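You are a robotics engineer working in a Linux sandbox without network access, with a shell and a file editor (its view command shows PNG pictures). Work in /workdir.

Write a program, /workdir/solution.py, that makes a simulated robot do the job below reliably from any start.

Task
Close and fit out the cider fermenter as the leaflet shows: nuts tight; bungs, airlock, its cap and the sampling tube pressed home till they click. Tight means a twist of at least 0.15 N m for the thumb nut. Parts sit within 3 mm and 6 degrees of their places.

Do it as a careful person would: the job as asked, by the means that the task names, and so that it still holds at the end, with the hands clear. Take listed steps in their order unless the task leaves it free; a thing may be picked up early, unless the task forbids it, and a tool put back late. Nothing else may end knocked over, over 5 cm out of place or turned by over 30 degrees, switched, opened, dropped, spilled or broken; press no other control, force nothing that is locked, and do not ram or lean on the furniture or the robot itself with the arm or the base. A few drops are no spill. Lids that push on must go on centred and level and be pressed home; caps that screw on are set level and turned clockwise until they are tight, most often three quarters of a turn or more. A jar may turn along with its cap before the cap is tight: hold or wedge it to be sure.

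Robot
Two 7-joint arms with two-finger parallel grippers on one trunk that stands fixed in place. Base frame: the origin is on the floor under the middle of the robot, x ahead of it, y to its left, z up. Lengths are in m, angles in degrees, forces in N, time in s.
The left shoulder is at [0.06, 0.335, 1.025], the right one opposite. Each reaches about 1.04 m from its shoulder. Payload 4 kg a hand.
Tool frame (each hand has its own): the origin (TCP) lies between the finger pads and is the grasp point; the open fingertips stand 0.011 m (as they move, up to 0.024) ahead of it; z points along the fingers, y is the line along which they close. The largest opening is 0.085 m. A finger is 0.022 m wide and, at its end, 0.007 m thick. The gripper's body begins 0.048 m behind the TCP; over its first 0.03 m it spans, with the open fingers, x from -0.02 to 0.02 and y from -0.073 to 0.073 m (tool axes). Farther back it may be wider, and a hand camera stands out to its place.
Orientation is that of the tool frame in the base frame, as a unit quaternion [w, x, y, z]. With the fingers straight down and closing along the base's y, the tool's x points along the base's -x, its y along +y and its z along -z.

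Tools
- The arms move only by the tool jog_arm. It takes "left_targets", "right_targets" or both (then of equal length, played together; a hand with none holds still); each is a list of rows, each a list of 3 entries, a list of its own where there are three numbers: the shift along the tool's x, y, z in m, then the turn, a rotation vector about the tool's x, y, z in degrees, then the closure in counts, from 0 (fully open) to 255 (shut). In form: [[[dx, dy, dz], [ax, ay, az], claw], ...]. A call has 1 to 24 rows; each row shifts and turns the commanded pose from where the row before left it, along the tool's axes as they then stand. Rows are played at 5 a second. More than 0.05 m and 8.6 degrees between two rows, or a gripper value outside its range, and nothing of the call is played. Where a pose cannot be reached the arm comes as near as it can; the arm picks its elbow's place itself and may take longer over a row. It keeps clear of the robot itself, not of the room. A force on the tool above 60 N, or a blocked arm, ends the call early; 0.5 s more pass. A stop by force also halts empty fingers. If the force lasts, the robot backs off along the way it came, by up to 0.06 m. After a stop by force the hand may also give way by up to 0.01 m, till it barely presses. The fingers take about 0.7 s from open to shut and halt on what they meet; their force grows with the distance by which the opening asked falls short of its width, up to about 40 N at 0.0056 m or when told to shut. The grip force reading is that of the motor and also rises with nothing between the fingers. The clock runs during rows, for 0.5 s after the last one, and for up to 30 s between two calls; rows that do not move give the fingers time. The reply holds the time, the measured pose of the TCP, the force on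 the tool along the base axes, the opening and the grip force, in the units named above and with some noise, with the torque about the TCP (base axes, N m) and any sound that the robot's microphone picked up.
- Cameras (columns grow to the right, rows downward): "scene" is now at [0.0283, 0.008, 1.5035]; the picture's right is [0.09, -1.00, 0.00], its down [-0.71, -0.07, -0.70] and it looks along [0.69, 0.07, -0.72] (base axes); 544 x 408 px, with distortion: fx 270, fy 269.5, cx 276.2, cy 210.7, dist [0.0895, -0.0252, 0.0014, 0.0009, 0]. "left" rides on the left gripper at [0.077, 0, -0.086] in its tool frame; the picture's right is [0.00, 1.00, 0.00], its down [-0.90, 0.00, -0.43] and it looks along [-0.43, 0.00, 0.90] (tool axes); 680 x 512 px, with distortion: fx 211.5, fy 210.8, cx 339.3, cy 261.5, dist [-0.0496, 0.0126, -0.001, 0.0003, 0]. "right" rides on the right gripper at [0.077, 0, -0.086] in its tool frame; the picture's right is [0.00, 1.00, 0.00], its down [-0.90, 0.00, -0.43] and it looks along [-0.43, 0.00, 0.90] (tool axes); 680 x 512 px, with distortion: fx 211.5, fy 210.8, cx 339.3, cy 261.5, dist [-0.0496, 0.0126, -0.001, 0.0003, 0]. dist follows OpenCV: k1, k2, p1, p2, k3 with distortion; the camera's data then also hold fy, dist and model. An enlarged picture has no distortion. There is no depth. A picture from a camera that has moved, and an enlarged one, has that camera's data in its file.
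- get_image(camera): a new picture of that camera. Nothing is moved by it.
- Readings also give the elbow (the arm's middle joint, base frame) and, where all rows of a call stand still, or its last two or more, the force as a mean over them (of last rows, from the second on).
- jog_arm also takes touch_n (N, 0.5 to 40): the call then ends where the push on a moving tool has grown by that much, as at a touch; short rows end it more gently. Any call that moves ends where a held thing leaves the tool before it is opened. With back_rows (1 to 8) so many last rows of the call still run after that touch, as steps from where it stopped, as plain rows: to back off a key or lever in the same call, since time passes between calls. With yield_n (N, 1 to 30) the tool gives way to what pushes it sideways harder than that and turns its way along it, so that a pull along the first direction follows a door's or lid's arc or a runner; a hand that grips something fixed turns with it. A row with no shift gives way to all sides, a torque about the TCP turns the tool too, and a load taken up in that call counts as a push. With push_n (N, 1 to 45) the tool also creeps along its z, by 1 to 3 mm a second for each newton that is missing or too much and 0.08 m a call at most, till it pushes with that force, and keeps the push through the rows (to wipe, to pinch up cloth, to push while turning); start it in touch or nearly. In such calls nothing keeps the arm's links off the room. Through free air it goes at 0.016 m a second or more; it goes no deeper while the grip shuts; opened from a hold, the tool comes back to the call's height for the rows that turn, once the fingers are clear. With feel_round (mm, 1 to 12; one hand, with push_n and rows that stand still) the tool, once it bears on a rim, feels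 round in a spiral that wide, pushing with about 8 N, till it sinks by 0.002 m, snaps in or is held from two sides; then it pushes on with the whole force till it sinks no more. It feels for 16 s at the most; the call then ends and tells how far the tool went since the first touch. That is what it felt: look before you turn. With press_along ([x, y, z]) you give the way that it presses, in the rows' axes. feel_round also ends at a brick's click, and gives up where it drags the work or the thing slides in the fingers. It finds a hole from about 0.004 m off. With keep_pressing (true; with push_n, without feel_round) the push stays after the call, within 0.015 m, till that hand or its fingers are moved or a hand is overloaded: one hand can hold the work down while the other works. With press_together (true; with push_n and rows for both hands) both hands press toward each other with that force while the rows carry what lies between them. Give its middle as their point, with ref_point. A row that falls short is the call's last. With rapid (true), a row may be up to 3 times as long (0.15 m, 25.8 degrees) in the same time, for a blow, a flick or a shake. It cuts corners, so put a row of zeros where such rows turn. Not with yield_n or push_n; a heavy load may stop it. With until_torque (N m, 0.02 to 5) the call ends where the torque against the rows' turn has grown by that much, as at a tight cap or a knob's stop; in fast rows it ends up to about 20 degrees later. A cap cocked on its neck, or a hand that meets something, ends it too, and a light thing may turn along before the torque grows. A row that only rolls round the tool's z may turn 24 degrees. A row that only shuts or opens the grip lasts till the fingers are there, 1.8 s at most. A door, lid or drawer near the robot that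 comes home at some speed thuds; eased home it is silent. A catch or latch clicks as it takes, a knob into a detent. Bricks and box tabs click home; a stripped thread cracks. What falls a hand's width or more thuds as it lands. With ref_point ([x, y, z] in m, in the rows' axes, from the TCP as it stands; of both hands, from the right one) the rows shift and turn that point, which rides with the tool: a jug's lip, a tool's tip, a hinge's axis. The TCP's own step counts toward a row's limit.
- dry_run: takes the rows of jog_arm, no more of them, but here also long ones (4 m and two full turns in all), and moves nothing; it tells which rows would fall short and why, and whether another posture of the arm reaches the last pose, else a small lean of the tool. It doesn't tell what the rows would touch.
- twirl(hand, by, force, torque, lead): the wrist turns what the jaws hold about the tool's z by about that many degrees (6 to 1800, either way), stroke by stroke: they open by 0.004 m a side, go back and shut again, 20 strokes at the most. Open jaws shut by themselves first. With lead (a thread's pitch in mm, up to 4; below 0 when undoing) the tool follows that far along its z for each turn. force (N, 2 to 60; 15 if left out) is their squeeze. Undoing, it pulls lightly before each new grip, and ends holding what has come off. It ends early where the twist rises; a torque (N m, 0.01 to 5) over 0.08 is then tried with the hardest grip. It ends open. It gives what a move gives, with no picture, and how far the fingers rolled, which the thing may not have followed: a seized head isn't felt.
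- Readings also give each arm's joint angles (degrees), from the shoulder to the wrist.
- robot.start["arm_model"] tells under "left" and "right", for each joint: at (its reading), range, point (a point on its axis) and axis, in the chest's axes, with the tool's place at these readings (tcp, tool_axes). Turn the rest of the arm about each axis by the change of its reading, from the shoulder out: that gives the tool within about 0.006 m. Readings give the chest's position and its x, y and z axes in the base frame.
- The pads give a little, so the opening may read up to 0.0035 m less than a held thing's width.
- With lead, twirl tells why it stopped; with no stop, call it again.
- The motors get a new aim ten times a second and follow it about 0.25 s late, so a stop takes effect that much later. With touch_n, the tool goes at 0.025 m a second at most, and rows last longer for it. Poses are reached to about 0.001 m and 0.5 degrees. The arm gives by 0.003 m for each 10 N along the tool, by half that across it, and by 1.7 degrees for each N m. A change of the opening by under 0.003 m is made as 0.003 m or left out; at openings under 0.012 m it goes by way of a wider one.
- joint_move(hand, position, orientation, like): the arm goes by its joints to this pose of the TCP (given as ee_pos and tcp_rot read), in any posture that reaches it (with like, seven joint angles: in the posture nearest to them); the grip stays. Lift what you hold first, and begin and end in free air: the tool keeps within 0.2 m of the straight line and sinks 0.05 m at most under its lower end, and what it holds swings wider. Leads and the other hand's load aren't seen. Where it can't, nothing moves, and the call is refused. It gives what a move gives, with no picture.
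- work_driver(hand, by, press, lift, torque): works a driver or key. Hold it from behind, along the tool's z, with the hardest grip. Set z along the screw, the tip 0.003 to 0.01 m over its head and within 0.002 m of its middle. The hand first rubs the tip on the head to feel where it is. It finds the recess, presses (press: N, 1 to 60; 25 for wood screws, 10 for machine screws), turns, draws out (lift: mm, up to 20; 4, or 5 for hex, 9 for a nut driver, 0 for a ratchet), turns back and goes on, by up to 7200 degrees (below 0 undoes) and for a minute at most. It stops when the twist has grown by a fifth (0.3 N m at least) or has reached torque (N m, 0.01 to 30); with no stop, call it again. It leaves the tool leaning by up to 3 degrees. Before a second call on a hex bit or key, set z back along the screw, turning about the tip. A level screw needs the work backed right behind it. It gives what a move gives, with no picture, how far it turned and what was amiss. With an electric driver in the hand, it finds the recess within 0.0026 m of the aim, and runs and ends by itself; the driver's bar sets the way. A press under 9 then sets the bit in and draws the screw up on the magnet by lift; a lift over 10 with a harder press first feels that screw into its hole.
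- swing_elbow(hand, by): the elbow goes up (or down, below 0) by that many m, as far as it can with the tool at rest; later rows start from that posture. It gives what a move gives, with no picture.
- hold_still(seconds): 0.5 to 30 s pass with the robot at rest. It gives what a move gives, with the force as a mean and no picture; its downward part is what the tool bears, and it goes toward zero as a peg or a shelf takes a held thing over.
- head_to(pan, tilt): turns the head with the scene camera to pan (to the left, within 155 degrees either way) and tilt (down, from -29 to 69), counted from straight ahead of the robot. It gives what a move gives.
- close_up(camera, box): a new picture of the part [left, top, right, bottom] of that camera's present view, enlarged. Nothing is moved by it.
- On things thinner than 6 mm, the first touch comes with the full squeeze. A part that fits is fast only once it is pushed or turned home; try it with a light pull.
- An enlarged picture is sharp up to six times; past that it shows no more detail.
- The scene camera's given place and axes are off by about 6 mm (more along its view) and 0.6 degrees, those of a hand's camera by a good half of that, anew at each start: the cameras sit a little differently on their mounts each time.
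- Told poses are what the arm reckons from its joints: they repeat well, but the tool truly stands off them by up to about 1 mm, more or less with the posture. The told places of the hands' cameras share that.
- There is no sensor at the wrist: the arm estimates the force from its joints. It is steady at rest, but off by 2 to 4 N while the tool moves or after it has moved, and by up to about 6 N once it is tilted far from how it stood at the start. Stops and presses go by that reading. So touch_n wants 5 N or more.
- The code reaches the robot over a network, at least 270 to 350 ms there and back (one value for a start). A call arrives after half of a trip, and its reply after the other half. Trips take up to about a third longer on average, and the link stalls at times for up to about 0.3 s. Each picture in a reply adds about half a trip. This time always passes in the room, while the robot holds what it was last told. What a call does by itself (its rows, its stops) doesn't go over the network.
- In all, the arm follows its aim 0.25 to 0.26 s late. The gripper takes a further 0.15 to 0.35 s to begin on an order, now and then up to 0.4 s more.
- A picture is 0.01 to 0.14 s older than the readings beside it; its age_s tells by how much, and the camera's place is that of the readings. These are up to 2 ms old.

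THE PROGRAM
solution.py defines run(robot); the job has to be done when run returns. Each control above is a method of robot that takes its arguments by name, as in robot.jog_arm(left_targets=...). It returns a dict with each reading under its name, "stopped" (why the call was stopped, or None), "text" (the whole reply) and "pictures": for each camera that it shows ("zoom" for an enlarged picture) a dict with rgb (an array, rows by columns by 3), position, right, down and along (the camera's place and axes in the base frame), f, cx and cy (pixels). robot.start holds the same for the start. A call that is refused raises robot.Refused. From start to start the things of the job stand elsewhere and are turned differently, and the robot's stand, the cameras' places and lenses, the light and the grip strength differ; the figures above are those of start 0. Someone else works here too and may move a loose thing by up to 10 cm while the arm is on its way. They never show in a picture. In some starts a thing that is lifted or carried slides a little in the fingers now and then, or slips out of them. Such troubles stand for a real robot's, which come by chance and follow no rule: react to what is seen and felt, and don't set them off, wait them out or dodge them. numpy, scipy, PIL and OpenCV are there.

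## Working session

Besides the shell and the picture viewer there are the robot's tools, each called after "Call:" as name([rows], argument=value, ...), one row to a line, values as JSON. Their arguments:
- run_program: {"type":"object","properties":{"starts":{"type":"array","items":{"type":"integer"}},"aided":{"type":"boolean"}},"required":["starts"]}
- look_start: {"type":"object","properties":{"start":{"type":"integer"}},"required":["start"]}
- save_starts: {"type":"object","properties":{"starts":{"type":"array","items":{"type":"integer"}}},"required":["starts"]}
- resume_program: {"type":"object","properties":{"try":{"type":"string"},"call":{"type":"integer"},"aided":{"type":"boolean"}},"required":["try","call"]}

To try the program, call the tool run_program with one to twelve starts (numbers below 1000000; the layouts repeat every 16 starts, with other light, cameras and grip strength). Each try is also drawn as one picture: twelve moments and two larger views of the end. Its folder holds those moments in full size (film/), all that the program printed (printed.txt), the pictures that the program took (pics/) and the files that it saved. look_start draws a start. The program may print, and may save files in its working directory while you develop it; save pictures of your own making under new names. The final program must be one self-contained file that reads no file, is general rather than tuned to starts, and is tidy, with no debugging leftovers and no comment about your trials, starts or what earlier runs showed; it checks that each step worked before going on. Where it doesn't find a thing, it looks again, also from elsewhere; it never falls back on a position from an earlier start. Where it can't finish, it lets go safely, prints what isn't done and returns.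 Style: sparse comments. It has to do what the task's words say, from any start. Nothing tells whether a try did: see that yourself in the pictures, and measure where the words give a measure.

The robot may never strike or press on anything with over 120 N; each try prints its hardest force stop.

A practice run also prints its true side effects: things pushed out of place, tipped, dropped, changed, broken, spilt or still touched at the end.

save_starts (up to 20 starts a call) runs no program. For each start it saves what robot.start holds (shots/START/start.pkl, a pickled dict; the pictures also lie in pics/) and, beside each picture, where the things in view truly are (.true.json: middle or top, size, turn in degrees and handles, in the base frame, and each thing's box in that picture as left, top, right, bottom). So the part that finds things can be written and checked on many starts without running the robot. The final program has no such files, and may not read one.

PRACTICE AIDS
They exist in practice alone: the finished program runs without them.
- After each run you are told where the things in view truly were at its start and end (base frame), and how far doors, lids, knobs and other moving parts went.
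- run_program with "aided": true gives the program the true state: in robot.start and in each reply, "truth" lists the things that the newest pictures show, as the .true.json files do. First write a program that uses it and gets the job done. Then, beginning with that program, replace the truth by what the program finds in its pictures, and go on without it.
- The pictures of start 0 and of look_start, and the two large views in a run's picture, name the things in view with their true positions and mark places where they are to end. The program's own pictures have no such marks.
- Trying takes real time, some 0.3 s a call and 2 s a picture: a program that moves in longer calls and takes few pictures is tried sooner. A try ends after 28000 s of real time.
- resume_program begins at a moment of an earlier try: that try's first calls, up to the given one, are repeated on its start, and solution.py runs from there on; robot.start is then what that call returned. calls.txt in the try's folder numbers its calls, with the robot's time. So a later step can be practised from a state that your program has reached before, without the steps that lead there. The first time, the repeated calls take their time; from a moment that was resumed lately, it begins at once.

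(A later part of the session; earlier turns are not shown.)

```bash
cd /workdir && cat src/i_eyes.py
```

```text
# ---------------------------------------------------------------- knowing where things are

class Eyes(Mover):
    """Keeps track of the things on the table."""

    BOARDS = ("lid board", "airlock board")
    PLAINEST_FIRST = (*BOARDS, "lid", "seal ring", "red bung", "blue bung", "yellow bung", "airlock cap", "bell", *NUTS,
                      "sampling tube", "airlock body", "thermometer")

    def __init__(self, robot):
        super().__init__(robot)
        self.shapes, self.fitted, self.lifted = make_shapes(), [], set()
        self.posts = {name: Shape(*self.shapes[name].pieces[1:]) for name in self.BOARDS}
        self.table, self.disturbed = 0.74, False

    def floor(self, P, margin=0.002):
        """The height of the table or of a board under these points."""
        level = np.full(P.shape[:-1], self.table)
        for name in self.BOARDS:
            if name in self.things:
                level[np.all(np.abs(apply(inv(self.things[name].T), P)[..., :2]) < BOARD_HALF + margin, -1)] = self.table + BOARD
        return level

    def supports(self, name):
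        """The levels on which a thing may rest, each with a test of where it extends."""
        def on_table(P):
            return (P[:, 0] > 0.47) & (P[:, 0] < 1.05) & (np.abs(P[:, 1]) < 0.66)

        def on_jar(P):
            return norm((P - self.things["jar"].T[:3, 3])[:, :2]) < 0.09

        def on_cloth(P):
            return cdist(P[:, :2], self.clutter["cloth"][::5, :2]).min(1, initial=1) < 0.01

        if name in (*self.BOARDS, "jar", *self.fitted):
            return [(self.table + LID_LEVEL * (name in self.fitted), on_table)]
        if name == "lid":
            found, top = [(self.table + 0.022, on_table), (self.table + 0.005, on_table)], LID_LEVEL + 0.01
        else:
            found = [(self.table, lambda P: on_table(P) & (self.floor(P, -0.015) == self.table)),
                     (self.table + BOARD, lambda P: self.floor(P, 0.015) > self.table)]
            top = LID_LEVEL + LID_PLATE + 0.003 if "lid" in self.fitted else SEAT + 0.002
        return found + [(self.table + top, on_jar), (self.table + 0.02, on_cloth)] * (name in self.lifted)

    def screen(self, views, *without):
        """Tells the views what may hide the things that are looked for."""
        others = [(self.posts.get(name, t.shape), t.T) for name, t in self.things.items() if name not in without]
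        for view in views:
            view.screens = view.hands + others

    def showing(self, views, shape, T, count=4):
        """The views that show most of a shape at that pose."""
        points = apply(T, shape.skin(0.004))
        points = points[::len(points) // 40 + 1]
        shares = np.array([view.shows(points).mean() for view in views])
        return [views[k] for k in np.argsort(-shares, kind="stable")[:count] if shares[k] > 0.25]

    def try_pose(self, name, T, views, reach=0.006, upright=False):
        """Fits a thing to the views from a first guess, and rates the result by its edges, its colours and how much of it shows."""
        shape = self.shapes[name]
        views = self.showing(views, shape, T, 4 if shape.round else 6)
        if not views:
            return None
        tilts = not upright and (shape.round or name in self.lifted)
        T = home_in(shape, T, views, reach, tilts)
        ties = doubt(0.005, 15 if tilts else 1 if name in self.fittings else 0.1, 0.1 if shape.round else 3, T[:3, :3])
        fit = Fit(shape, T, views, ties, reaches=(2, 1.5, 1, 0.7))
        if name in ("bell", "airlock cap") and mouth_sign(views, shape, fit.T) < 0:
            fit = Fit(shape, fit.T @ pose(rot([1, 0, 0], 180.0), UP * shape.height), views, ties, reaches=(1, 0.7))
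        coloured, shown = np.sum([np.hstack(agreement(view, shape, fit.T[None], 0.002, True)[1:]) for view in views], 0)
        fit.colour = coloured / max(shown, 0.3)
        fit.merit = fit.share * colour_factor(fit.colour) * min(0.35 + 0.5 * shown, 1) * (1.04 if upright else 1)
        if name in self.BOARDS:
            fit.merit *= min(0.3 + 2.5 * Fit(self.posts[name], fit.T, views, doubt(0.002, 0.1, 0.5), (2, 1.5, 1)).share, 1)
        return fit

    def is_free(self, name, fit):
        """A find has to rest on something, and be no other thing."""
        low = apply(fit.T, fit.shape.skin(0.004))[:, 2].min() - self.table
        if not -0.012 < low < (0.25 if name in self.lifted else 0.03):
            return False
        place = apply(fit.T, fit.shape.main.middle)
        return all(norm(apply(t.T, t.shape.main.middle) - place) > 0.6 * min(t.shape.main.radius, fit.shape.main.radius) + 0.003
                   for other, t in self.things.items() if other not in (name, *self.BOARDS) and t.shape.round and fit.shape.round)

    def try_guesses(self, name, found, views):
        """The best fit from some guesses at one place; where the likeliest attitudes do not convince, others are tried."""
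        shape = self.shapes[name]
        poses = distinct(shape, found, 16 if shape.round else 5)
        if name in self.BOARDS:
            poses = [T @ pose(rot(UP, a)) for T in poses[:1] for a in (0, 90, 180, 270)]
        fits = [self.try_pose(name, T, views) for T in poses[:4]]
        if shape.round:
            standing = [f for f in found if abs(f[1][2, 2]) > 0.999 and f[0] > 0.6 * max(merit for merit, _ in found)]
            fits += [self.try_pose(name, T, views, 0.004, True) for T in distinct(shape, standing, 2)]
        if 0.15 < max((f.merit for f in fits if f), default=0) < 0.55:
            fits += [self.try_pose(name, T, views) for T in poses[4:]]
        fits = [f for f in fits if f and f.merit > 0.33 and self.is_free(name, f)]
        top = max((f.merit for f in fits), default=0)
        return max((f for f in fits if f.merit > 0.75 * top), key=lambda f: (f.merit - 0.25) * np.mean(f.lengths), default=None)

    def search_by_stem(self, name, views):
        """Bare metal takes on the colours round it, so a lying stem is also looked for as a line."""
        shape, rated = self.shapes[name], []
        for _, T in sorted((f for view in views for f in along_lines(view, shape, self.floor)), key=lambda f: -f[0])[:80]:
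            near = self.showing(views, shape, T, 3)
            rated.append((likelihood(near, shape, T[None], 0.003)[0] if near else 0, T))
        fits = [self.try_pose(name, T, views) for _, T in sorted(rated, key=lambda f: -f[0])[:10]]
        return [f for f in fits if f and f.merit > 0.33 and self.is_free(name, f)]

    def search(self, name, views):
        """Looks for a thing all over these views and notes it down if it is there."""
        shape, supports, best = self.shapes[name], self.supports(name), None
        self.things.pop(name, None)
        self.screen(views)
        places = [(self.showing(views, shape, pose(p=spot - shape.main.middle), 3), spot) for spot in spots(views, shape, supports, 10 if shape.round else 3)]
        places = [(len(near) / (len(near) + 1), guesses(near, shape, spot, supports)) for near, spot in places if near]
        for _, found in sorted(places, key=lambda p: -p[0] * max((merit for merit, _ in p[1]), default=0))[:4]:
            fit = self.try_guesses(name, found, views)
            if fit and (best is None or fit.merit > best.merit):
                best = fit
            if best and best.merit > 0.58:
                break
        if name == "thermometer" and not (best and best.merit > 0.58):
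            best = max(filter(None, [best, *self.search_by_stem(name, views)]), key=lambda f: f.merit, default=None)
        if best:
            self.things[name] = Thing(name, shape, best.T)
        return best

    def map_clutter(self, views):
        """Notes where things lie that are no part of the job: low ones such as a cloth, and upright sheets."""
        self.screen(views)
        cell, images = 0.006, []
        for view in views:
            free = ~view.covered([(s, T) for s, T in view.screens if s.solid])
            known = np.max([view.like(colour) for colour in ("wood", "board", "orange")], 0)
            width = int(0.012 / view.pixel(view.on_level(view.size / 2, self.table))) | 1
            strange = cv2.blur((1 - known) * free, (width, width)) > 0.35
            paper = view.patches(ndimage.binary_opening(free & (view.like("white") > 0.5), iterations=2), self.table, 0.005)
            images.append(255 * np.dstack([strange & free, paper & free, free]).astype(np.uint8))
        clouds = {"cloth": [np.zeros((0, 3))], "sheet": [np.zeros((0, 3))]}
        for k, rise in enumerate(np.arange(0.004, 0.056, 0.008)):
            strange, paper, seen = np.moveaxis(sum(v.laid_flat(image, self.table + rise, cell) for v, image in zip(views, images)), -1, 0)
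            labels, count = ndimage.label(ndimage.binary_opening((seen > 1) & (strange > 0.7 * seen), iterations=2))
            for mask in (labels == n + 1 for n in range(count)):
                sheet = paper[mask].sum() > 0.3 * seen[mask].sum()
                if mask.sum() * cell ** 2 > 0.003 and not (sheet and k):
                    mask = ndimage.binary_dilation(ndimage.binary_fill_holes(mask))
                    if rise < 0.05:
                        mask &= ~ndimage.binary_erosion(mask, iterations=1 if sheet else 3)
                    xy = MAP_CORNER + np.argwhere(mask) * cell
                    xy = xy[(xy[:, 0] > 0.56) & (np.abs(xy[:, 1]) < 0.62)]
                    for z in np.arange(0.005, 0.36, 0.015) if sheet else [rise]:
                        clouds["sheet" if sheet else "cloth"].append(np.column_stack([xy, np.full(len(xy), self.table + z)]))
        self.clutter = {name: np.vstack(points) for name, points in clouds.items()}

    def rough_jars(self, view):
        """Likely poses of the jar in one wide view."""
        shape, hues = self.shapes["jar"], view.hues()
        bright = hues[hues[..., 2] > np.percentile(hues[..., 2], 40)]
        warmth = bright[:, 0] + bright[:, 1]
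        view.white = self.whites[view.camera] = np.median(bright[warmth < np.percentile(warmth, 4)], 0)
        levels = [(self.table + dz, lambda P: (P[:, 0] > 0.45) & (P[:, 0] < 1.0)) for dz in (0, -0.04, 0.04)]
        found = [guesses([view], shape, spot, levels) for spot in spots([view], shape, levels[:1], 8)]
        found = sorted(found, key=lambda some: -max((merit for merit, _ in some), default=0))[:3]
        poses = [home_in(shape, T, [view], 0.008, False) for some in found for T in distinct(shape, some, 2)]
        fits = [Fit(shape, T, [view], doubt(0.02, 0.7, 5), (6, 4, 3, 2), slack=10, search=0.015) for T in poses]
        return [view.T @ inv(fit.poses[0]) @ fit.T for fit in sorted(fits, key=lambda f: -f.share)[:2]]

    def find_jar(self):
        shape = self.shapes["jar"]
        tries = (("scene", 0.0), ("scene", 0.25), ("scene", -0.25), ("left", 0.1), ("right", -0.1))
        wide = (view for camera, y in tries for view in self.pictures([camera], [0.7, y, self.table + SEAT], 0.25))
        roughs = ((view.camera, T) for view in wide for T in self.rough_jars(view))
        for rough, close in ((T, view) for camera, T in roughs for view in self.pictures([camera], apply(T, UP * SEAT), 0.12)):
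            starts = [rough @ pose(rot(UP, a)) for a in (0, -4, 4, -8, 8, 90, 180, 270)]
            fit = max((Fit(shape, T, [close], doubt(0.02, 0.7, 5), (4, 3, 2, 1.2, 0.7), slack=10, search=0.02) for T in starts),
                      key=lambda f: f.share)
            if fit.share > 0.5 * self.strictness ** 0.5:
                place = apply(close.T @ inv(fit.poses[0]) @ fit.T, UP * SEAT) - UP * SEAT
                self.things["jar"] = Thing("jar", shape, pose(rot(UP, azimuth(fit.T[:3, 0])), place))
                self.table = place[2]
                return
        raise Trouble("the jar was not found")

    def calibrate(self):
        """Finds the jar, the table and the seats of the hands' cameras from several views of the jar's top."""
        jar, views = self.things["jar"], []
        top, turns, slants = apply(jar.T, UP * SEAT), np.array([0, 20, -20, 0, 40, 40]), np.array([0, 0, 0, 12, 12, 25])
        for hand in HANDS:
            for towards, slant, distance in ((10, 35, 0.27), (0, 5, 0.24), (-70, 35, 0.3)):
                lines = sight((towards - turns) * SIDE[hand], slant + slants)
                with suppress(NoWay):
                    self.look(hand, top, lines, [distance, distance + 0.04], 0.09, np.abs(turns) / 20 + slants / 6)
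                    views.append(self.picture(hand, top, 0.1))
            if not any(view.camera == hand for view in views):
                raise Trouble(f"the {hand} hand gets no view of the jar")
        return self.seat_cameras(views)

    def seat_cameras(self, views):
        jar = self.things["jar"]
        for reach in (0.025, 0.012, 0.006):
            tries = [(dict(self.mounts), jar.T @ pose(rot(UP, a))) for a in (0, -3.5, 3.5)]
            tries = [(Fit(jar.shape, T, views, doubt(0.015, 0.05, 3), (4, 3, 2, 1.5, 1, 0.7, 0.5, 0.5), mounts=mounts, search=reach), mounts)
                     for mounts, T in tries]
            fit, mounts = max(tries, key=lambda t: t[0].share)
            jar.T = fit.T
            if min(fit.shares) > 0.6:
                break
        if np.median(fit.shares) < 0.45:
            raise Trouble("the hands' cameras do not make out the jar")
        self.mounts, self.table = mounts, fit.T[2, 3]
        seat = apply(jar.T, 0.055 * heading(np.arange(0, 360, 10.0)) + UP * SEAT)
        for hand in HANDS:
            self.whites[hand] = np.median([sample(v.hues(), v.project(seat)[None])[0] for v in fit.keep().views if v.camera == hand], (0, 1))
        return fit

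    def sweep(self, x, y, radius=0.19, turn=0, height=0.01):
        """Two views of a patch of the table, from either side."""
        centre, views = np.array([x, y, self.table + height]), []
        hand = self.free_hand(centre)
        sides = sorted((-65 + turn, 65 + turn), key=lambda a: -sight(a, 25) @ (centre - self.tool(hand)[:3, 3]))
        for towards in sides:
            lines = sight(towards + np.array([0, -25, 25, 0]), np.array([25, 25, 25, 35]))
            with suppress(NoWay):
                self.look(hand, centre, lines, [2.1 * radius, 2.4 * radius], radius, np.array([0, 0.3, 0.3, 0.3]))
                views.append(self.picture(hand, centre, radius))
        return views

    def survey_table(self, turn=0, views=()):
        """Looks the whole table over: for what has moved, for what is still missing, and for what else lies about."""
        patches = ((0.62, 0.14), (0.85, 0.14), (0.82, 0.42), (0.62, 0.44))
        views = [*views, *[view for side in (-1, 1) for x, y in patches for view in self.sweep(x, y * side, turn=turn)]]
        if not views:
            raise Trouble("the hands get no view of the table")
        for name in self.BOARDS:
            if name in self.things:
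                self.screen(views, name)
                fits = [self.try_pose(name, self.things[name].T, views, reach) for reach in (0.002, 0.012)]
                fit = max((f for f in fits if f and f.merit > 0.45), key=lambda f: f.merit, default=None)
                self.things[name].T = fit.T if fit else self.things[name].T
        missed = list(self.gone(views))
        for name in self.PLAINEST_FIRST:
            if name in missed or name not in (*self.things, *[load.name for load in self.held.values() if load]):
                self.search(name, views)
        self.map_clutter(views)
        self.disturbed = False

    def watch(self, hand, thing, slants, distances, spread, unlike=(), target=None):
        """A view of a thing from where little hides it, and from another side than some earlier views."""
        target = thing.middle if target is None else target
        towards, slant = (a.ravel() for a in np.meshgrid(np.arange(0, 360, 20.0), slants))
        lines, other, faults = sight(towards, slant), OTHER[hand], []
        screens = [(self.posts.get(t.name, t.shape), t.T) for t in self.things.values()
                   if t.name != thing.name and norm(t.middle - target) < t.shape.radius + 0.15]
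        screens += [(Gripper(self.gap(other)), self.tool(other))] * bool(self.held[other])
        for line in lines:
            eye = target - distances[0] * line
            P = apply(thing.T, thing.shape.sketch(apply(inv(thing.T), eye))[0][::2])
            hidden = np.any([shape.hides(apply(inv(T), P), apply(inv(T), eye)) for shape, T in screens] + [P[:, 0] < 0], 0)
            alike = max((abs(line @ unit(target - view.eye)) for view in unlike), default=0)
            against_trunk = angle(line * (1, 1, 0), -target * (1, 1, 0)) < 40 and target[0] < 0.65
            faults.append(3 * np.average(hidden, weights=(norm(P - target) + 0.01) ** -2) + 12 * max(alike - 0.5, 0) ** 2 + 2 * against_trunk)
        self.look(hand, target, lines, distances, spread, faults + self.dice.uniform(0, 0.2 + 3 * (1 - self.strictness), len(lines)))
        return self.picture(hand, target, spread)

    def free_hand(self, place):
        hand = "left" if place[1] > 0.02 else "right"
        return OTHER[hand] if self.held[hand] else hand

    def gone(self, views, *without):
        """The loose things that these views should show, but do not."""
        for name, thing in list(self.things.items()):
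            if name not in (*without, *self.BOARDS, "jar", *self.fitted):
                self.screen(views, name)
                near = [v for v in views if norm(v.eye - thing.middle) < 0.5 and v.shows(thing.points[::20]).mean() > 0.6]
                fit = self.try_pose(name, thing.T, near, 0.003, abs(thing.T[2, 2]) > 0.999)
                if fit and fit.merit < 0.15:
                    yield name

    def find(self, name, last=None):
        """Looks for a thing round its last place, and then all over the table."""
        views, turn = [], self.dice.uniform(-25, 25)
        if last is not None:
            by_jar = name in self.lifted and norm((last - self.things["jar"].T[:3, 3])[:2]) < 0.15
            for more, height in [(20, SEAT)] * bool(by_jar) + [(0, 0.01), (40, 0.01)]:
                views += self.sweep(*np.clip(last[:2], (0.58, -0.46), (0.88, 0.46)), 0.16, turn + more, height)
                fit = views and self.search(name, views)
                if fit and fit.merit > 0.45:
                    return
        for more in (25, -25):
            self.things.pop(name, None)
            self.survey_table(turn + more, views)
            if name in self.things:
                return
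        raise Trouble(f"the {name} was not found")

    def follow_jar(self):
        """Finds the jar anew, with all that is on it."""
        name = "lid" if "lid" in self.fitted else "jar"
        for hand in HANDS:
            self.park(hand)
        for turn in (0, 40):
            views = self.sweep(*self.things["jar"].T[:2, 3], 0.17, turn, SEAT)
            group = {n: self.things.pop(n) for n in ("jar", *self.fitted)}
            fit = self.search(name, views)
            self.things.update(group)
            if fit and fit.merit > 0.45:
                before = group[name].T
                move = pose(rot(UP, azimuth(fit.T[:3, 0])), [*fit.T[:2, 3], before[2, 3]]) @ inv(before)
                for thing in group.values():
                    thing.T = move @ thing.T
                return
        raise JarLost("the jar was not found again")

    def locate(self, name):
        """Takes a close look at a thing from two sides."""
        for _ in range(3):
            if self.disturbed:
                self.survey_table(self.dice.uniform(-25, 25))
            if name not in self.things:
                self.find(name)
            thing, views = self.things[name], []
            spread = thing.shape.radius + 0.035
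            near = max(0.17, 2 * spread)
            for _ in range(2):
                views.append(self.watch(self.free_hand(thing.middle), thing, (20, 35, 50), [near, near + 0.04, near + 0.09], spread, views))
            self.screen(views, name)
            before = self.try_pose(name, thing.T, views, 0.004, abs(thing.T[2, 2]) > 0.999)
            fit = self.search(name, views)
            rival = fit.merit * (1.02 if norm(self.things[name].middle - thing.middle) < 0.015 else 0.7) if fit else 0
            if before and before.merit > max(0.36, rival):
                fit, self.things[name] = before, Thing(name, thing.shape, before.T)
            if fit is None:
                self.find(name, thing.middle)
            elif norm(self.things[name].middle - thing.middle) < 0.025:
                for other in list(self.gone(views, name)):
                    with suppress(Trouble):
                        self.find(other, self.things[other].middle)
                return fit
        raise Trouble(f"the {name} could not be made out")
```

```bash
cd /workdir && cat src/j_hands.py
```

```text
# ---------------------------------------------------------------- taking things

class Hands(Eyes):
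    """Takes parts from where they lie and passes them from hand to hand."""

    def __init__(self, robot):
        super().__init__(robot)
        self.fittings, self.widths = make_fittings(), {}

    def home(self, name):
        fitting = self.fittings[name]
        return self.things[fitting.parent].T @ fitting.at

    def final_grips(self, name):
        """The grips by which a part can be put in its place, and their faults."""
        fitting = self.fittings[name]
        grips = Grips.on_bands(self.shapes[name], fitting.bands)
        grips = grips.only(grips.lowest() > fitting.keep)
        grips.cost += (angle(grips.G[:, :3, 2], -UP) / fitting.lean) ** 2
        return grips

    def at_home(self, hand, name, grips):
        thing, lift = Thing(name, self.shapes[name], shifted(self.home(name), UP * max(self.fittings[name].drop, 0.001))), UP * (self.fittings[name].entry + 0.03)
        return Site(self, hand, grips, thing, lift, lambda P: self.table, (name,))

    def at_rest(self, hand, name, grips):
        thing = self.things[name]
        sunk = np.clip((thing.points[:, 2] - self.floor(thing.points, 0)).min(), -0.002, 0.002)
        without = (name, "cloth") if self.strictness < 0.75 else (name,)
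        return Site(self, hand, grips, thing, UP * (self.rise(name) + 0.02), lambda P: self.floor(P) + sunk, without)

    def rise(self, name):
        """How far a thing has to go straight up before it is free of what it stands in."""
        thing, others = self.things[name], self.obstacles(name, "cloth")
        points = thing.points
        near = others[cKDTree(points[:, :2]).query(others[:, :2], distance_upper_bound=0.004)[0] < 1]
        near = near[near[:, 2] < points[:, 2].max()]
        return np.clip(near[:, 2].max(initial=0) - points[:, 2].min(), 0.004, 0.1) + 0.01

    def meeting(self, giver, name, G, width, offers):
        """How the other hand can take over a part held by the grip G: cost, grip, width, the part's pose, both postures."""
        taker, (grips, ranks) = OTHER[giver], offers
        cloud, found = apply(G, Gripper(width).skin()), []
        for cost, k, _ in ranks:
            hand, others = Gripper(grips.width[k] + 2 * PLAY, tip=fingertip(grips.width[k])), SPINS @ grips.G[k]
            tight = [hand.tightness(apply(inv(B), cloud), 1.2) for B in others]
            found += [(cost + tight[s], others[s], grips.width[k]) for s in np.argsort(tight)[:2] if tight[s] < np.inf]
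        best = (np.inf,)
        for cost, B, span in sorted(found, key=lambda f: f[0])[:6]:
            places = self.dice.uniform([0.56, -0.3, 0.12], [0.72, 0.3, 0.36], (1500, 3)) + UP * self.table
            T = pose(Rotation.random(len(places), random_state=self.dice).as_matrix(), places) @ inv(G)
            T = T[((T @ G)[:, 1, 2] * SIDE[giver] < 0.2) & ((T @ B)[:, 1, 2] * SIDE[taker] < 0.2)]
            (giving, a), (taking, b) = self.arms[giver].solve(T @ G), self.arms[taker].solve(T @ B)
            costs = cost + a + b + 3 * ((T @ G)[:, 2, 3] - self.table)
            rooms = {hand: self.room_for(hand, without=(name,), alone=True) for hand in HANDS}
            for k in np.argsort(costs)[:60]:
                if costs[k] < best[0]:
                    (P, r), (Q, s) = self.balls(giver, giving[k, None], fingers=False), self.balls(taker, taking[k, None], fingers=False)
                    room = min(rooms[giver](giving[k, None], 0.05), rooms[taker](taking[k, None], 0.05))
                    ends = apply(T[k], self.shapes[name].skin(0.004))
                    if room > 0.035 and (cdist(P[0], Q[0]) - r[:, None] - s).min() > 0.012 and cdist(ends[::9], self.obstacles(name)[::9]).min() > 0.035:
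                        best = (costs[k], B, span, T[k], giving[k], taking[k])
        return best

    def offers(self, hand, name):
        grips = self.final_grips(name)
        return grips, ranked(grips, [self.at_home(hand, name, grips)], tries=14, patience=14)

    def choose(self, name):
        """Cost, hand, grip, width and posture for taking a part, and whether it then has to change hands."""
        fitting, options = self.fittings[name], [(np.inf,)]
        grips = self.final_grips(name)
        for hand in HANDS:
            for cost, k, (rest, _) in ranked(grips, [self.at_rest(hand, name, grips), self.at_home(hand, name, grips)])[:1]:
                options.append((cost, hand, inv(self.things[name].T) @ rest[1], grips.width[k], rest[2], False))
        if min(o[0] for o in options) > 7 and self.shapes[name].round:
            grips = Grips.on_bands(self.shapes[name], fitting.bands + fitting.spares)
            for hand in HANDS:
                ranks = ranked(grips, [self.at_rest(hand, name, grips)], tries=40, patience=40)
                offers, passed = ranks and self.offers(OTHER[hand], name), 0
                for cost, k, (rest,) in ranks:
                    G = inv(self.things[name].T) @ rest[1]
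                    more = self.meeting(hand, name, G, grips.width[k], offers)[0]
                    options.append((cost + 0.6 * more + 2, hand, G, grips.width[k], rest[2], True))
                    passed += more < np.inf
                    if passed > 1:
                        break
        return min(options, key=lambda o: o[0])

    def choose_any(self, name):
        """The like for a part that is only to be put down elsewhere."""
        fitting, shape, options = self.fittings[name], self.shapes[name], [(np.inf,)]
        grips = Grips.on_bands(shape, fitting.bands + fitting.spares)
        if shape.height > 0.05:
            grips.cost += np.maximum(np.abs(angle(grips.G[:, :3, 2], -UP) - 75) / 10 - 2, 0) ** 2
        for hand in HANDS:
            for cost, k, (rest,) in ranked(grips, [self.at_rest(hand, name, grips)])[:1]:
                options.append((cost, hand, inv(self.things[name].T) @ rest[1], grips.width[k], rest[2], False))
        return min(options, key=lambda o: o[0])

    def stand_off(self, hand, poses, joints):
        """Travels to the first of these poses at which the arm has room, or else to the roomiest."""
        poses = np.array([self.arms[hand].within_reach(T) for T in poses])
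        postures, cost = self.arms[hand].solve(poses, joints)
        room = self.room_for(hand, True)(postures)
        room[np.isinf(cost) | (np.abs(postures - joints).max(1) > 60)] = -1
        k = np.argmax(np.minimum(room, 0.018))
        if room[k] < -0.01:
            raise Trouble(f"the {hand} hand has no room to start from")
        self.travel(hand, poses[k], postures[k])

    def behind(self, hand, T, by):
        return self.arms[hand].within_reach(backed(T, by), min(by / 5, 0.015))

    def close_in(self, hand, thing, G, width, joints):
        """Brings the fingers to a pose on a thing, under the hand's own camera."""
        name, shape = thing.name, thing.shape
        self.open_to(hand, width + 2 * PLAY)
        self.stand_off(hand, np.array([backed(thing.T @ G, d) for d in (0.06, 0.08, 0.11, 0.14)]), joints)
        for back in (0.045, 0.03):
            self.settle(hand, self.behind(hand, thing.T @ G, back))
            view = self.picture(hand, thing.points)
            self.screen([view], name)
            tilt = 0.5 if abs(thing.T[2, 2]) > 0.999 else 2
            ties = doubt((0.002, 0.002, 0.0006), 1)
            ties[3:, 3:] = doubt(1, tilt, 0.1 if shape.round else 1.5, thing.T[:3, :3])[3:, 3:]
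            fits = [Fit(shape, shifted(thing.T, shift), [view], ties, slack=0.2) for shift in (0, best_shift(view, shape, thing.T, 0.004))]
            fit = max(fits, key=lambda f: f.share)
            if fit.share < (0.55 if agreement(view, shape, fit.T[None], 0.002, True)[1] < 0.1 else 0.3):
                self.draw_back(hand, 0.03)
                raise Trouble(f"the {name} is not where it was")
            moved, thing.T = norm(apply(fit.T, G[:3, 3]) - apply(thing.T, G[:3, 3])), fit.T
            if moved < 0.002:
                break
        self.settle(hand, self.behind(hand, thing.T @ G, 0.025))
        self.slide(hand, thing.T @ G, step=0.003, touch_n=7)
        if norm(self.tool(hand)[:3, 3] - apply(thing.T, G[:3, 3])) > 0.003:
            self.draw_back(hand, 0.05)
            self.disturbed |= name in self.things and name not in self.fitted
            raise Trouble(f"the fingers met something on their way to the {name}")

    def seize(self, hand, thing, G, width, joints):
        self.tried.append(thing.T @ G)
        self.close_in(hand, thing, G, width, joints)
        self.open_to(hand, 0)
        self.held[hand], self.widths[hand] = Thing(thing.name, thing.shape, inv(G)), width
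        if not self.holding(hand):
            self.let_go(hand)
            raise Trouble(f"the fingers missed the {thing.name}")
        self.tried.pop()

    def holding(self, hand):
        return max(0.6 * self.widths[hand] - 0.002, 0.0008) < self.gap(hand) < self.widths[hand] + 0.003

    def let_go(self, hand, back=0.06):
        """Opens the fingers a little and draws them back the way they point."""
        self.open_to(hand, max(self.widths[hand], self.gap(hand)) + 2 * PLAY)
        self.held[hand] = None
        self.draw_back(hand, back)

    def draw_back(self, hand, by):
        self.slide(hand, *[self.behind(hand, self.tool(hand), share * by) for share in (0.4, 1)], step=0.015)

    def moves(self, hand, ways, lengths, *without):
        """Tool poses along some straight ways, and the room that the arm has at them."""
        poses = shifted(np.tile(self.aims[hand], (len(ways), len(lengths), 1, 1)), ways[:, None] * lengths[:, None])
        joints, cost = self.arms[hand].solve(poses, self.joints(hand))
        return poses, np.where(np.isinf(cost), -0.05, self.room_for(hand, without=without)(joints)).reshape(len(ways), -1)

    def uncover(self, hand):
        """Draws the load out sideways from under a cloth, so that the cloth stays where it is."""
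        points, cloth = self.held[hand].points[::7], cKDTree(self.clutter["cloth"][:, :2])

        def covered(tools):
            return (cloth.query(apply(tools, points)[..., :2], distance_upper_bound=0.008)[0] < 1).mean(-1)

        if covered(self.aims[hand]):
            ways = -sight(*(a.ravel() for a in np.meshgrid(np.arange(0, 360, 15.0), (84, 70))))
            poses, room = self.moves(hand, ways, np.arange(0, 0.13, 0.01), "cloth")
            shifts = poses[..., :3, 3] - self.aims[hand][:3, 3]
            cost = np.sqrt(covered(poses)) + norm(shifts) + 3 * shifts[..., 2]
            cost[np.minimum.accumulate(room, 1) < min(room[0, 0], 0.008) - 0.002] = np.inf
            self.disturbed = True
            self.slide(hand, poses.reshape(-1, 4, 4)[cost.argmin()], step=0.006)

    def lift_out(self, hand, rise):
        """Lifts the load straight up, and then on by the roomiest way."""
        self.slide(hand, shifted(self.tool(hand), UP * rise), step=0.008)
        self.check_load(hand)
        self.uncover(hand)
        self.check_load(hand)
        ways = np.vstack([UP, *[-sight(np.arange(0, 360, 45.0), np.full(8, slant)) for slant in (30, 60)]])
        poses, room = self.moves(hand, ways, np.linspace(0.015, 0.06, 4))
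        self.slide(hand, poses[np.argmax(np.minimum(room, 0.025) @ (4, 3, 2, 2) + 0.02 * ways[:, 2]), -1], step=0.015)
        self.check_load(hand)

    def check_load(self, hand):
        if not self.holding(hand):
            raise Trouble(f"the {self.held[hand].name} slipped out of the fingers")

    def take(self, name, plan):
        _, hand, G, width, joints, passing = plan
        rise = self.rise(name)
        self.seize(hand, self.things[name], G, width, joints)
        del self.things[name]
        self.lifted.add(name)
        self.lift_out(hand, rise)
        return self.pass_over(hand) if passing else hand

    def fetch(self, name):
        """Takes a part from where it lies; returns the hand that then holds it fit for its place.

        A part that lies awkwardly is first put down anew, and a neighbour in the way is put aside."""
        for limit in (8, 12, 30):
            self.locate(name)
            plan = self.choose(name)
            if plan[0] < limit:
                return self.take(name, plan)
            moved, shift = name, self.choose_any(name)
            if shift[0] > 8:
                moved = self.blocker(name, plan[0])
                if moved:
                    self.locate(moved)
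                    shift = self.choose_any(moved)
            if moved and shift[0] < 12:
                self.put_down(self.take(moved, shift))
            elif plan[0] < np.inf:
                return self.take(name, plan)
            else:
                break
        raise Trouble(f"no grip on the {name} is free and in reach")

    def blocker(self, name, cost):
        """A loose neighbour without which the part would be easier to take."""
        apart = {n: norm(t.middle - self.things[name].middle) for n, t in self.things.items() if n in self.fittings and n not in (name, *self.fitted)}
        for other in sorted((n for n in apart if apart[n] < 0.16), key=apart.get)[:3]:
            thing = self.things.pop(other)
            helps = self.choose(name)[0] < cost - 3
            self.things[other] = thing
            if helps:
                return other

    def put_down(self, hand):
        """Lays the load on a free spot: upright if it can stand so, and else with its top towards the arm."""
        load, arm, count = self.held[hand], self.arms[hand], 6000
        shape, tips = load.shape, [90] if load.shape.height > 0.05 else [0, 90, 180] if load.shape.round and not load.shape.hollow else [0]
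        tips = self.dice.choice(tips, count).astype(float)
        R = rot(UP, self.dice.uniform(0, 360, count)) @ rot([0, 1, 0], tips) @ rot(UP, self.dice.uniform(0, 360, count))
        T = pose(R, self.dice.uniform([0.58, -0.55, 0], [0.82, 0.55, 0], (count, 3)) - R @ shape.middle)
        T = T[angle((T @ inv(load.T))[:, :3, 2], -UP) < 55]
        points, tips = apply(T, shape.skin(0.004)[::len(shape.skin(0.004)) // 60 + 1]), angle(T[:, :3, 2], UP)
        floor, cloud = self.floor(points, 0.02).max(1), self.obstacles(load.name)
        T[:, 2, 3] += floor - points[..., 2].min(1)
        apart = cKDTree(cloud[cloud[:, 2] > self.floor(cloud) + 0.003, :2]).query(points[..., :2])[0].min(1)
        tools = T @ inv(load.T)
        joints, cost = arm.solve(shifted(tools, UP * 0.05))
        cost += arm.solve(tools)[1] + 3 * np.maximum(1 - apart / 0.1, 0) + (angle(tools[:, :3, 2], -UP) / 40) ** 2
        cost += tips / 60 + np.sin(np.radians(tips)) * angle(T[:, :3, 2], arm.shoulder - T[:, :3, 3]) / 45
        low = apply(tools, Gripper(self.widths[hand] + 2 * PLAY).corners.reshape(-1, 3))[..., 2].min(1) - floor
        cost[(floor > self.floor(points, -0.02).min(1)) | (apart < 0.03) | (low < -0.006)] = np.inf
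        cost += 200 * np.maximum(0.001 - low, 0)
        ranks = np.argsort(cost)[:min(np.isfinite(cost).sum(), 100)]
        ranks = ranks[self.room_for(hand, True)(joints[ranks]) > 0.02] if len(ranks) else ranks
        if not len(ranks):
            raise Trouble(f"there is no place to put the {load.name} down")
        self.travel(hand, shifted(tools[ranks[0]], UP * 0.05), joints[ranks[0]])
        self.check_load(hand)
        self.slide(hand, shifted(tools[ranks[0]], UP * 0.02), step=0.01)
        self.slide(hand, shifted(tools[ranks[0]], UP * -0.002), step=0.002, touch_n=6)
        self.release(hand)

    def release(self, hand, back=0.05):
        """Leaves the load where it is."""
        load = self.held[hand]
        self.things[load.name] = Thing(load.name, load.shape, self.tool(hand) @ load.T)
        if back:
            self.let_go(hand, back)
        self.held[hand], self.claims[hand] = None, []

    def pass_over(self, giver):
        """Hands the load to the other hand; where it sits otherwise than was planned for, the meeting is planned anew."""
        taker, load = OTHER[giver], self.held[giver]
        fingers = Gripper(self.widths[giver]).skin()
        for _ in range(3):
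            plan = self.meeting(giver, load.name, inv(load.T), self.widths[giver], self.offers(taker, load.name))
            if plan[0] == np.inf:
                break
            _, B, width, T, giving, taking = plan
            self.travel(giver, T @ inv(load.T), giving)
            self.check_load(giver)
            self.open_to(taker, MAX_GAP)
            thing, views = Thing(load.name, load.shape, self.tool(giver) @ load.T), []
            for _ in range(2):
                views.append(self.watch(taker, thing, (30, 60, 90), [0.2, 0.25], load.shape.radius + 0.02, views))
            self.check_load(giver)
            thing.T = self.gauge(giver, views + self.pictures([giver], thing.points)).T
            hand = Gripper(width + 2 * PLAY, tip=fingertip(width))
            grips = pose(rot(UP, np.array([0.0, 5, -5, 10, -10]))) @ B
            tight = [hand.tightness(apply(inv(load.T @ G), fingers), 0.8) + 0.03 * k for k, G in enumerate(grips)]
            if min(tight) < np.inf:
                self.seize(taker, thing, grips[np.argmin(tight)], width, taking)
                self.let_go(giver, 0.07)
                self.check_load(taker)
                return taker
        raise Trouble(f"the {load.name} cannot change hands")

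    def gauge(self, hand, views, shift=0.0, known=False):
        """Finds how the load sits in the fingers; the hand may have moved a little since a view was taken."""
        load, tool, views = self.held[hand], self.tool(hand), [copy.copy(view) for view in views]
        first = shifted(tool @ load.T, shift)
        for view in views:
            moved = tool @ inv(view.hands[HANDS.index(hand)][1])
            view.T, view.hands = moved @ view.T, [(shape, moved @ T) for shape, T in view.hands]
        self.screen(views, load.name)
        ties = doubt((0.002, 0.0008, 0.002), np.array([1.5, 8, 2]), None, tool[:3, :3])

        def fitted(T, ties):
            return Fit(load.shape, T, views, ties, (2, 1.2, 0.7, 0.5, 0.4, 0.4), slack=0.3, count=250)

        def merit(fit):
            moved = norm(apply(fit.T @ inv(first), pivot) - pivot) / (0.012 if known else 0.025)
            return (fit.share_from(pivot) + 0.3 * fit.least) * np.exp(-moved ** 2)

        def best():
            return max(fits, key=merit)

        def poor():
            return best().share < 0.45 or best().least < 0.25

        fits, pivot = [fitted(first, ties * (12 if known else 1))], apply(tool, 0.008 * UP)
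        if not known or poor():
            fits.append(fitted(home_in(load.shape, first, views, 0.003), ties))
            fits += [fitted(shifted(best().T, d * unit(pivot - views[0].eye)), ties) for d in (-0.0025, 0.0025)]
        if poor():
            swung = [turned(first, rot(tool[:3, 1], a), pivot) for a in (0.0, -12.0, 12.0, -25.0, 25.0)]
            fits += [fitted(home_in(load.shape, T, views, 0.007), ties) for T in swung]
            fits += [fitted(shifted(first, d * tool[:3, 2]), ties) for d in (-0.008, -0.005, 0.005)]
        if not known and load.shape.height > 0.05:
            T, axes = best().T, heading(np.arange(0, 360, 60.0))
            fits += [fitted(turned(T, rot(T[:3, :3] @ axis, a), pivot), ties) for a in (2.0, 4.0) for axis in axes]
        fit = best()
        if fit.share < 0.3:
            raise Trouble(f"the {load.name} could not be made out in the fingers")
        load.T = inv(tool) @ fit.T
        return fit
```

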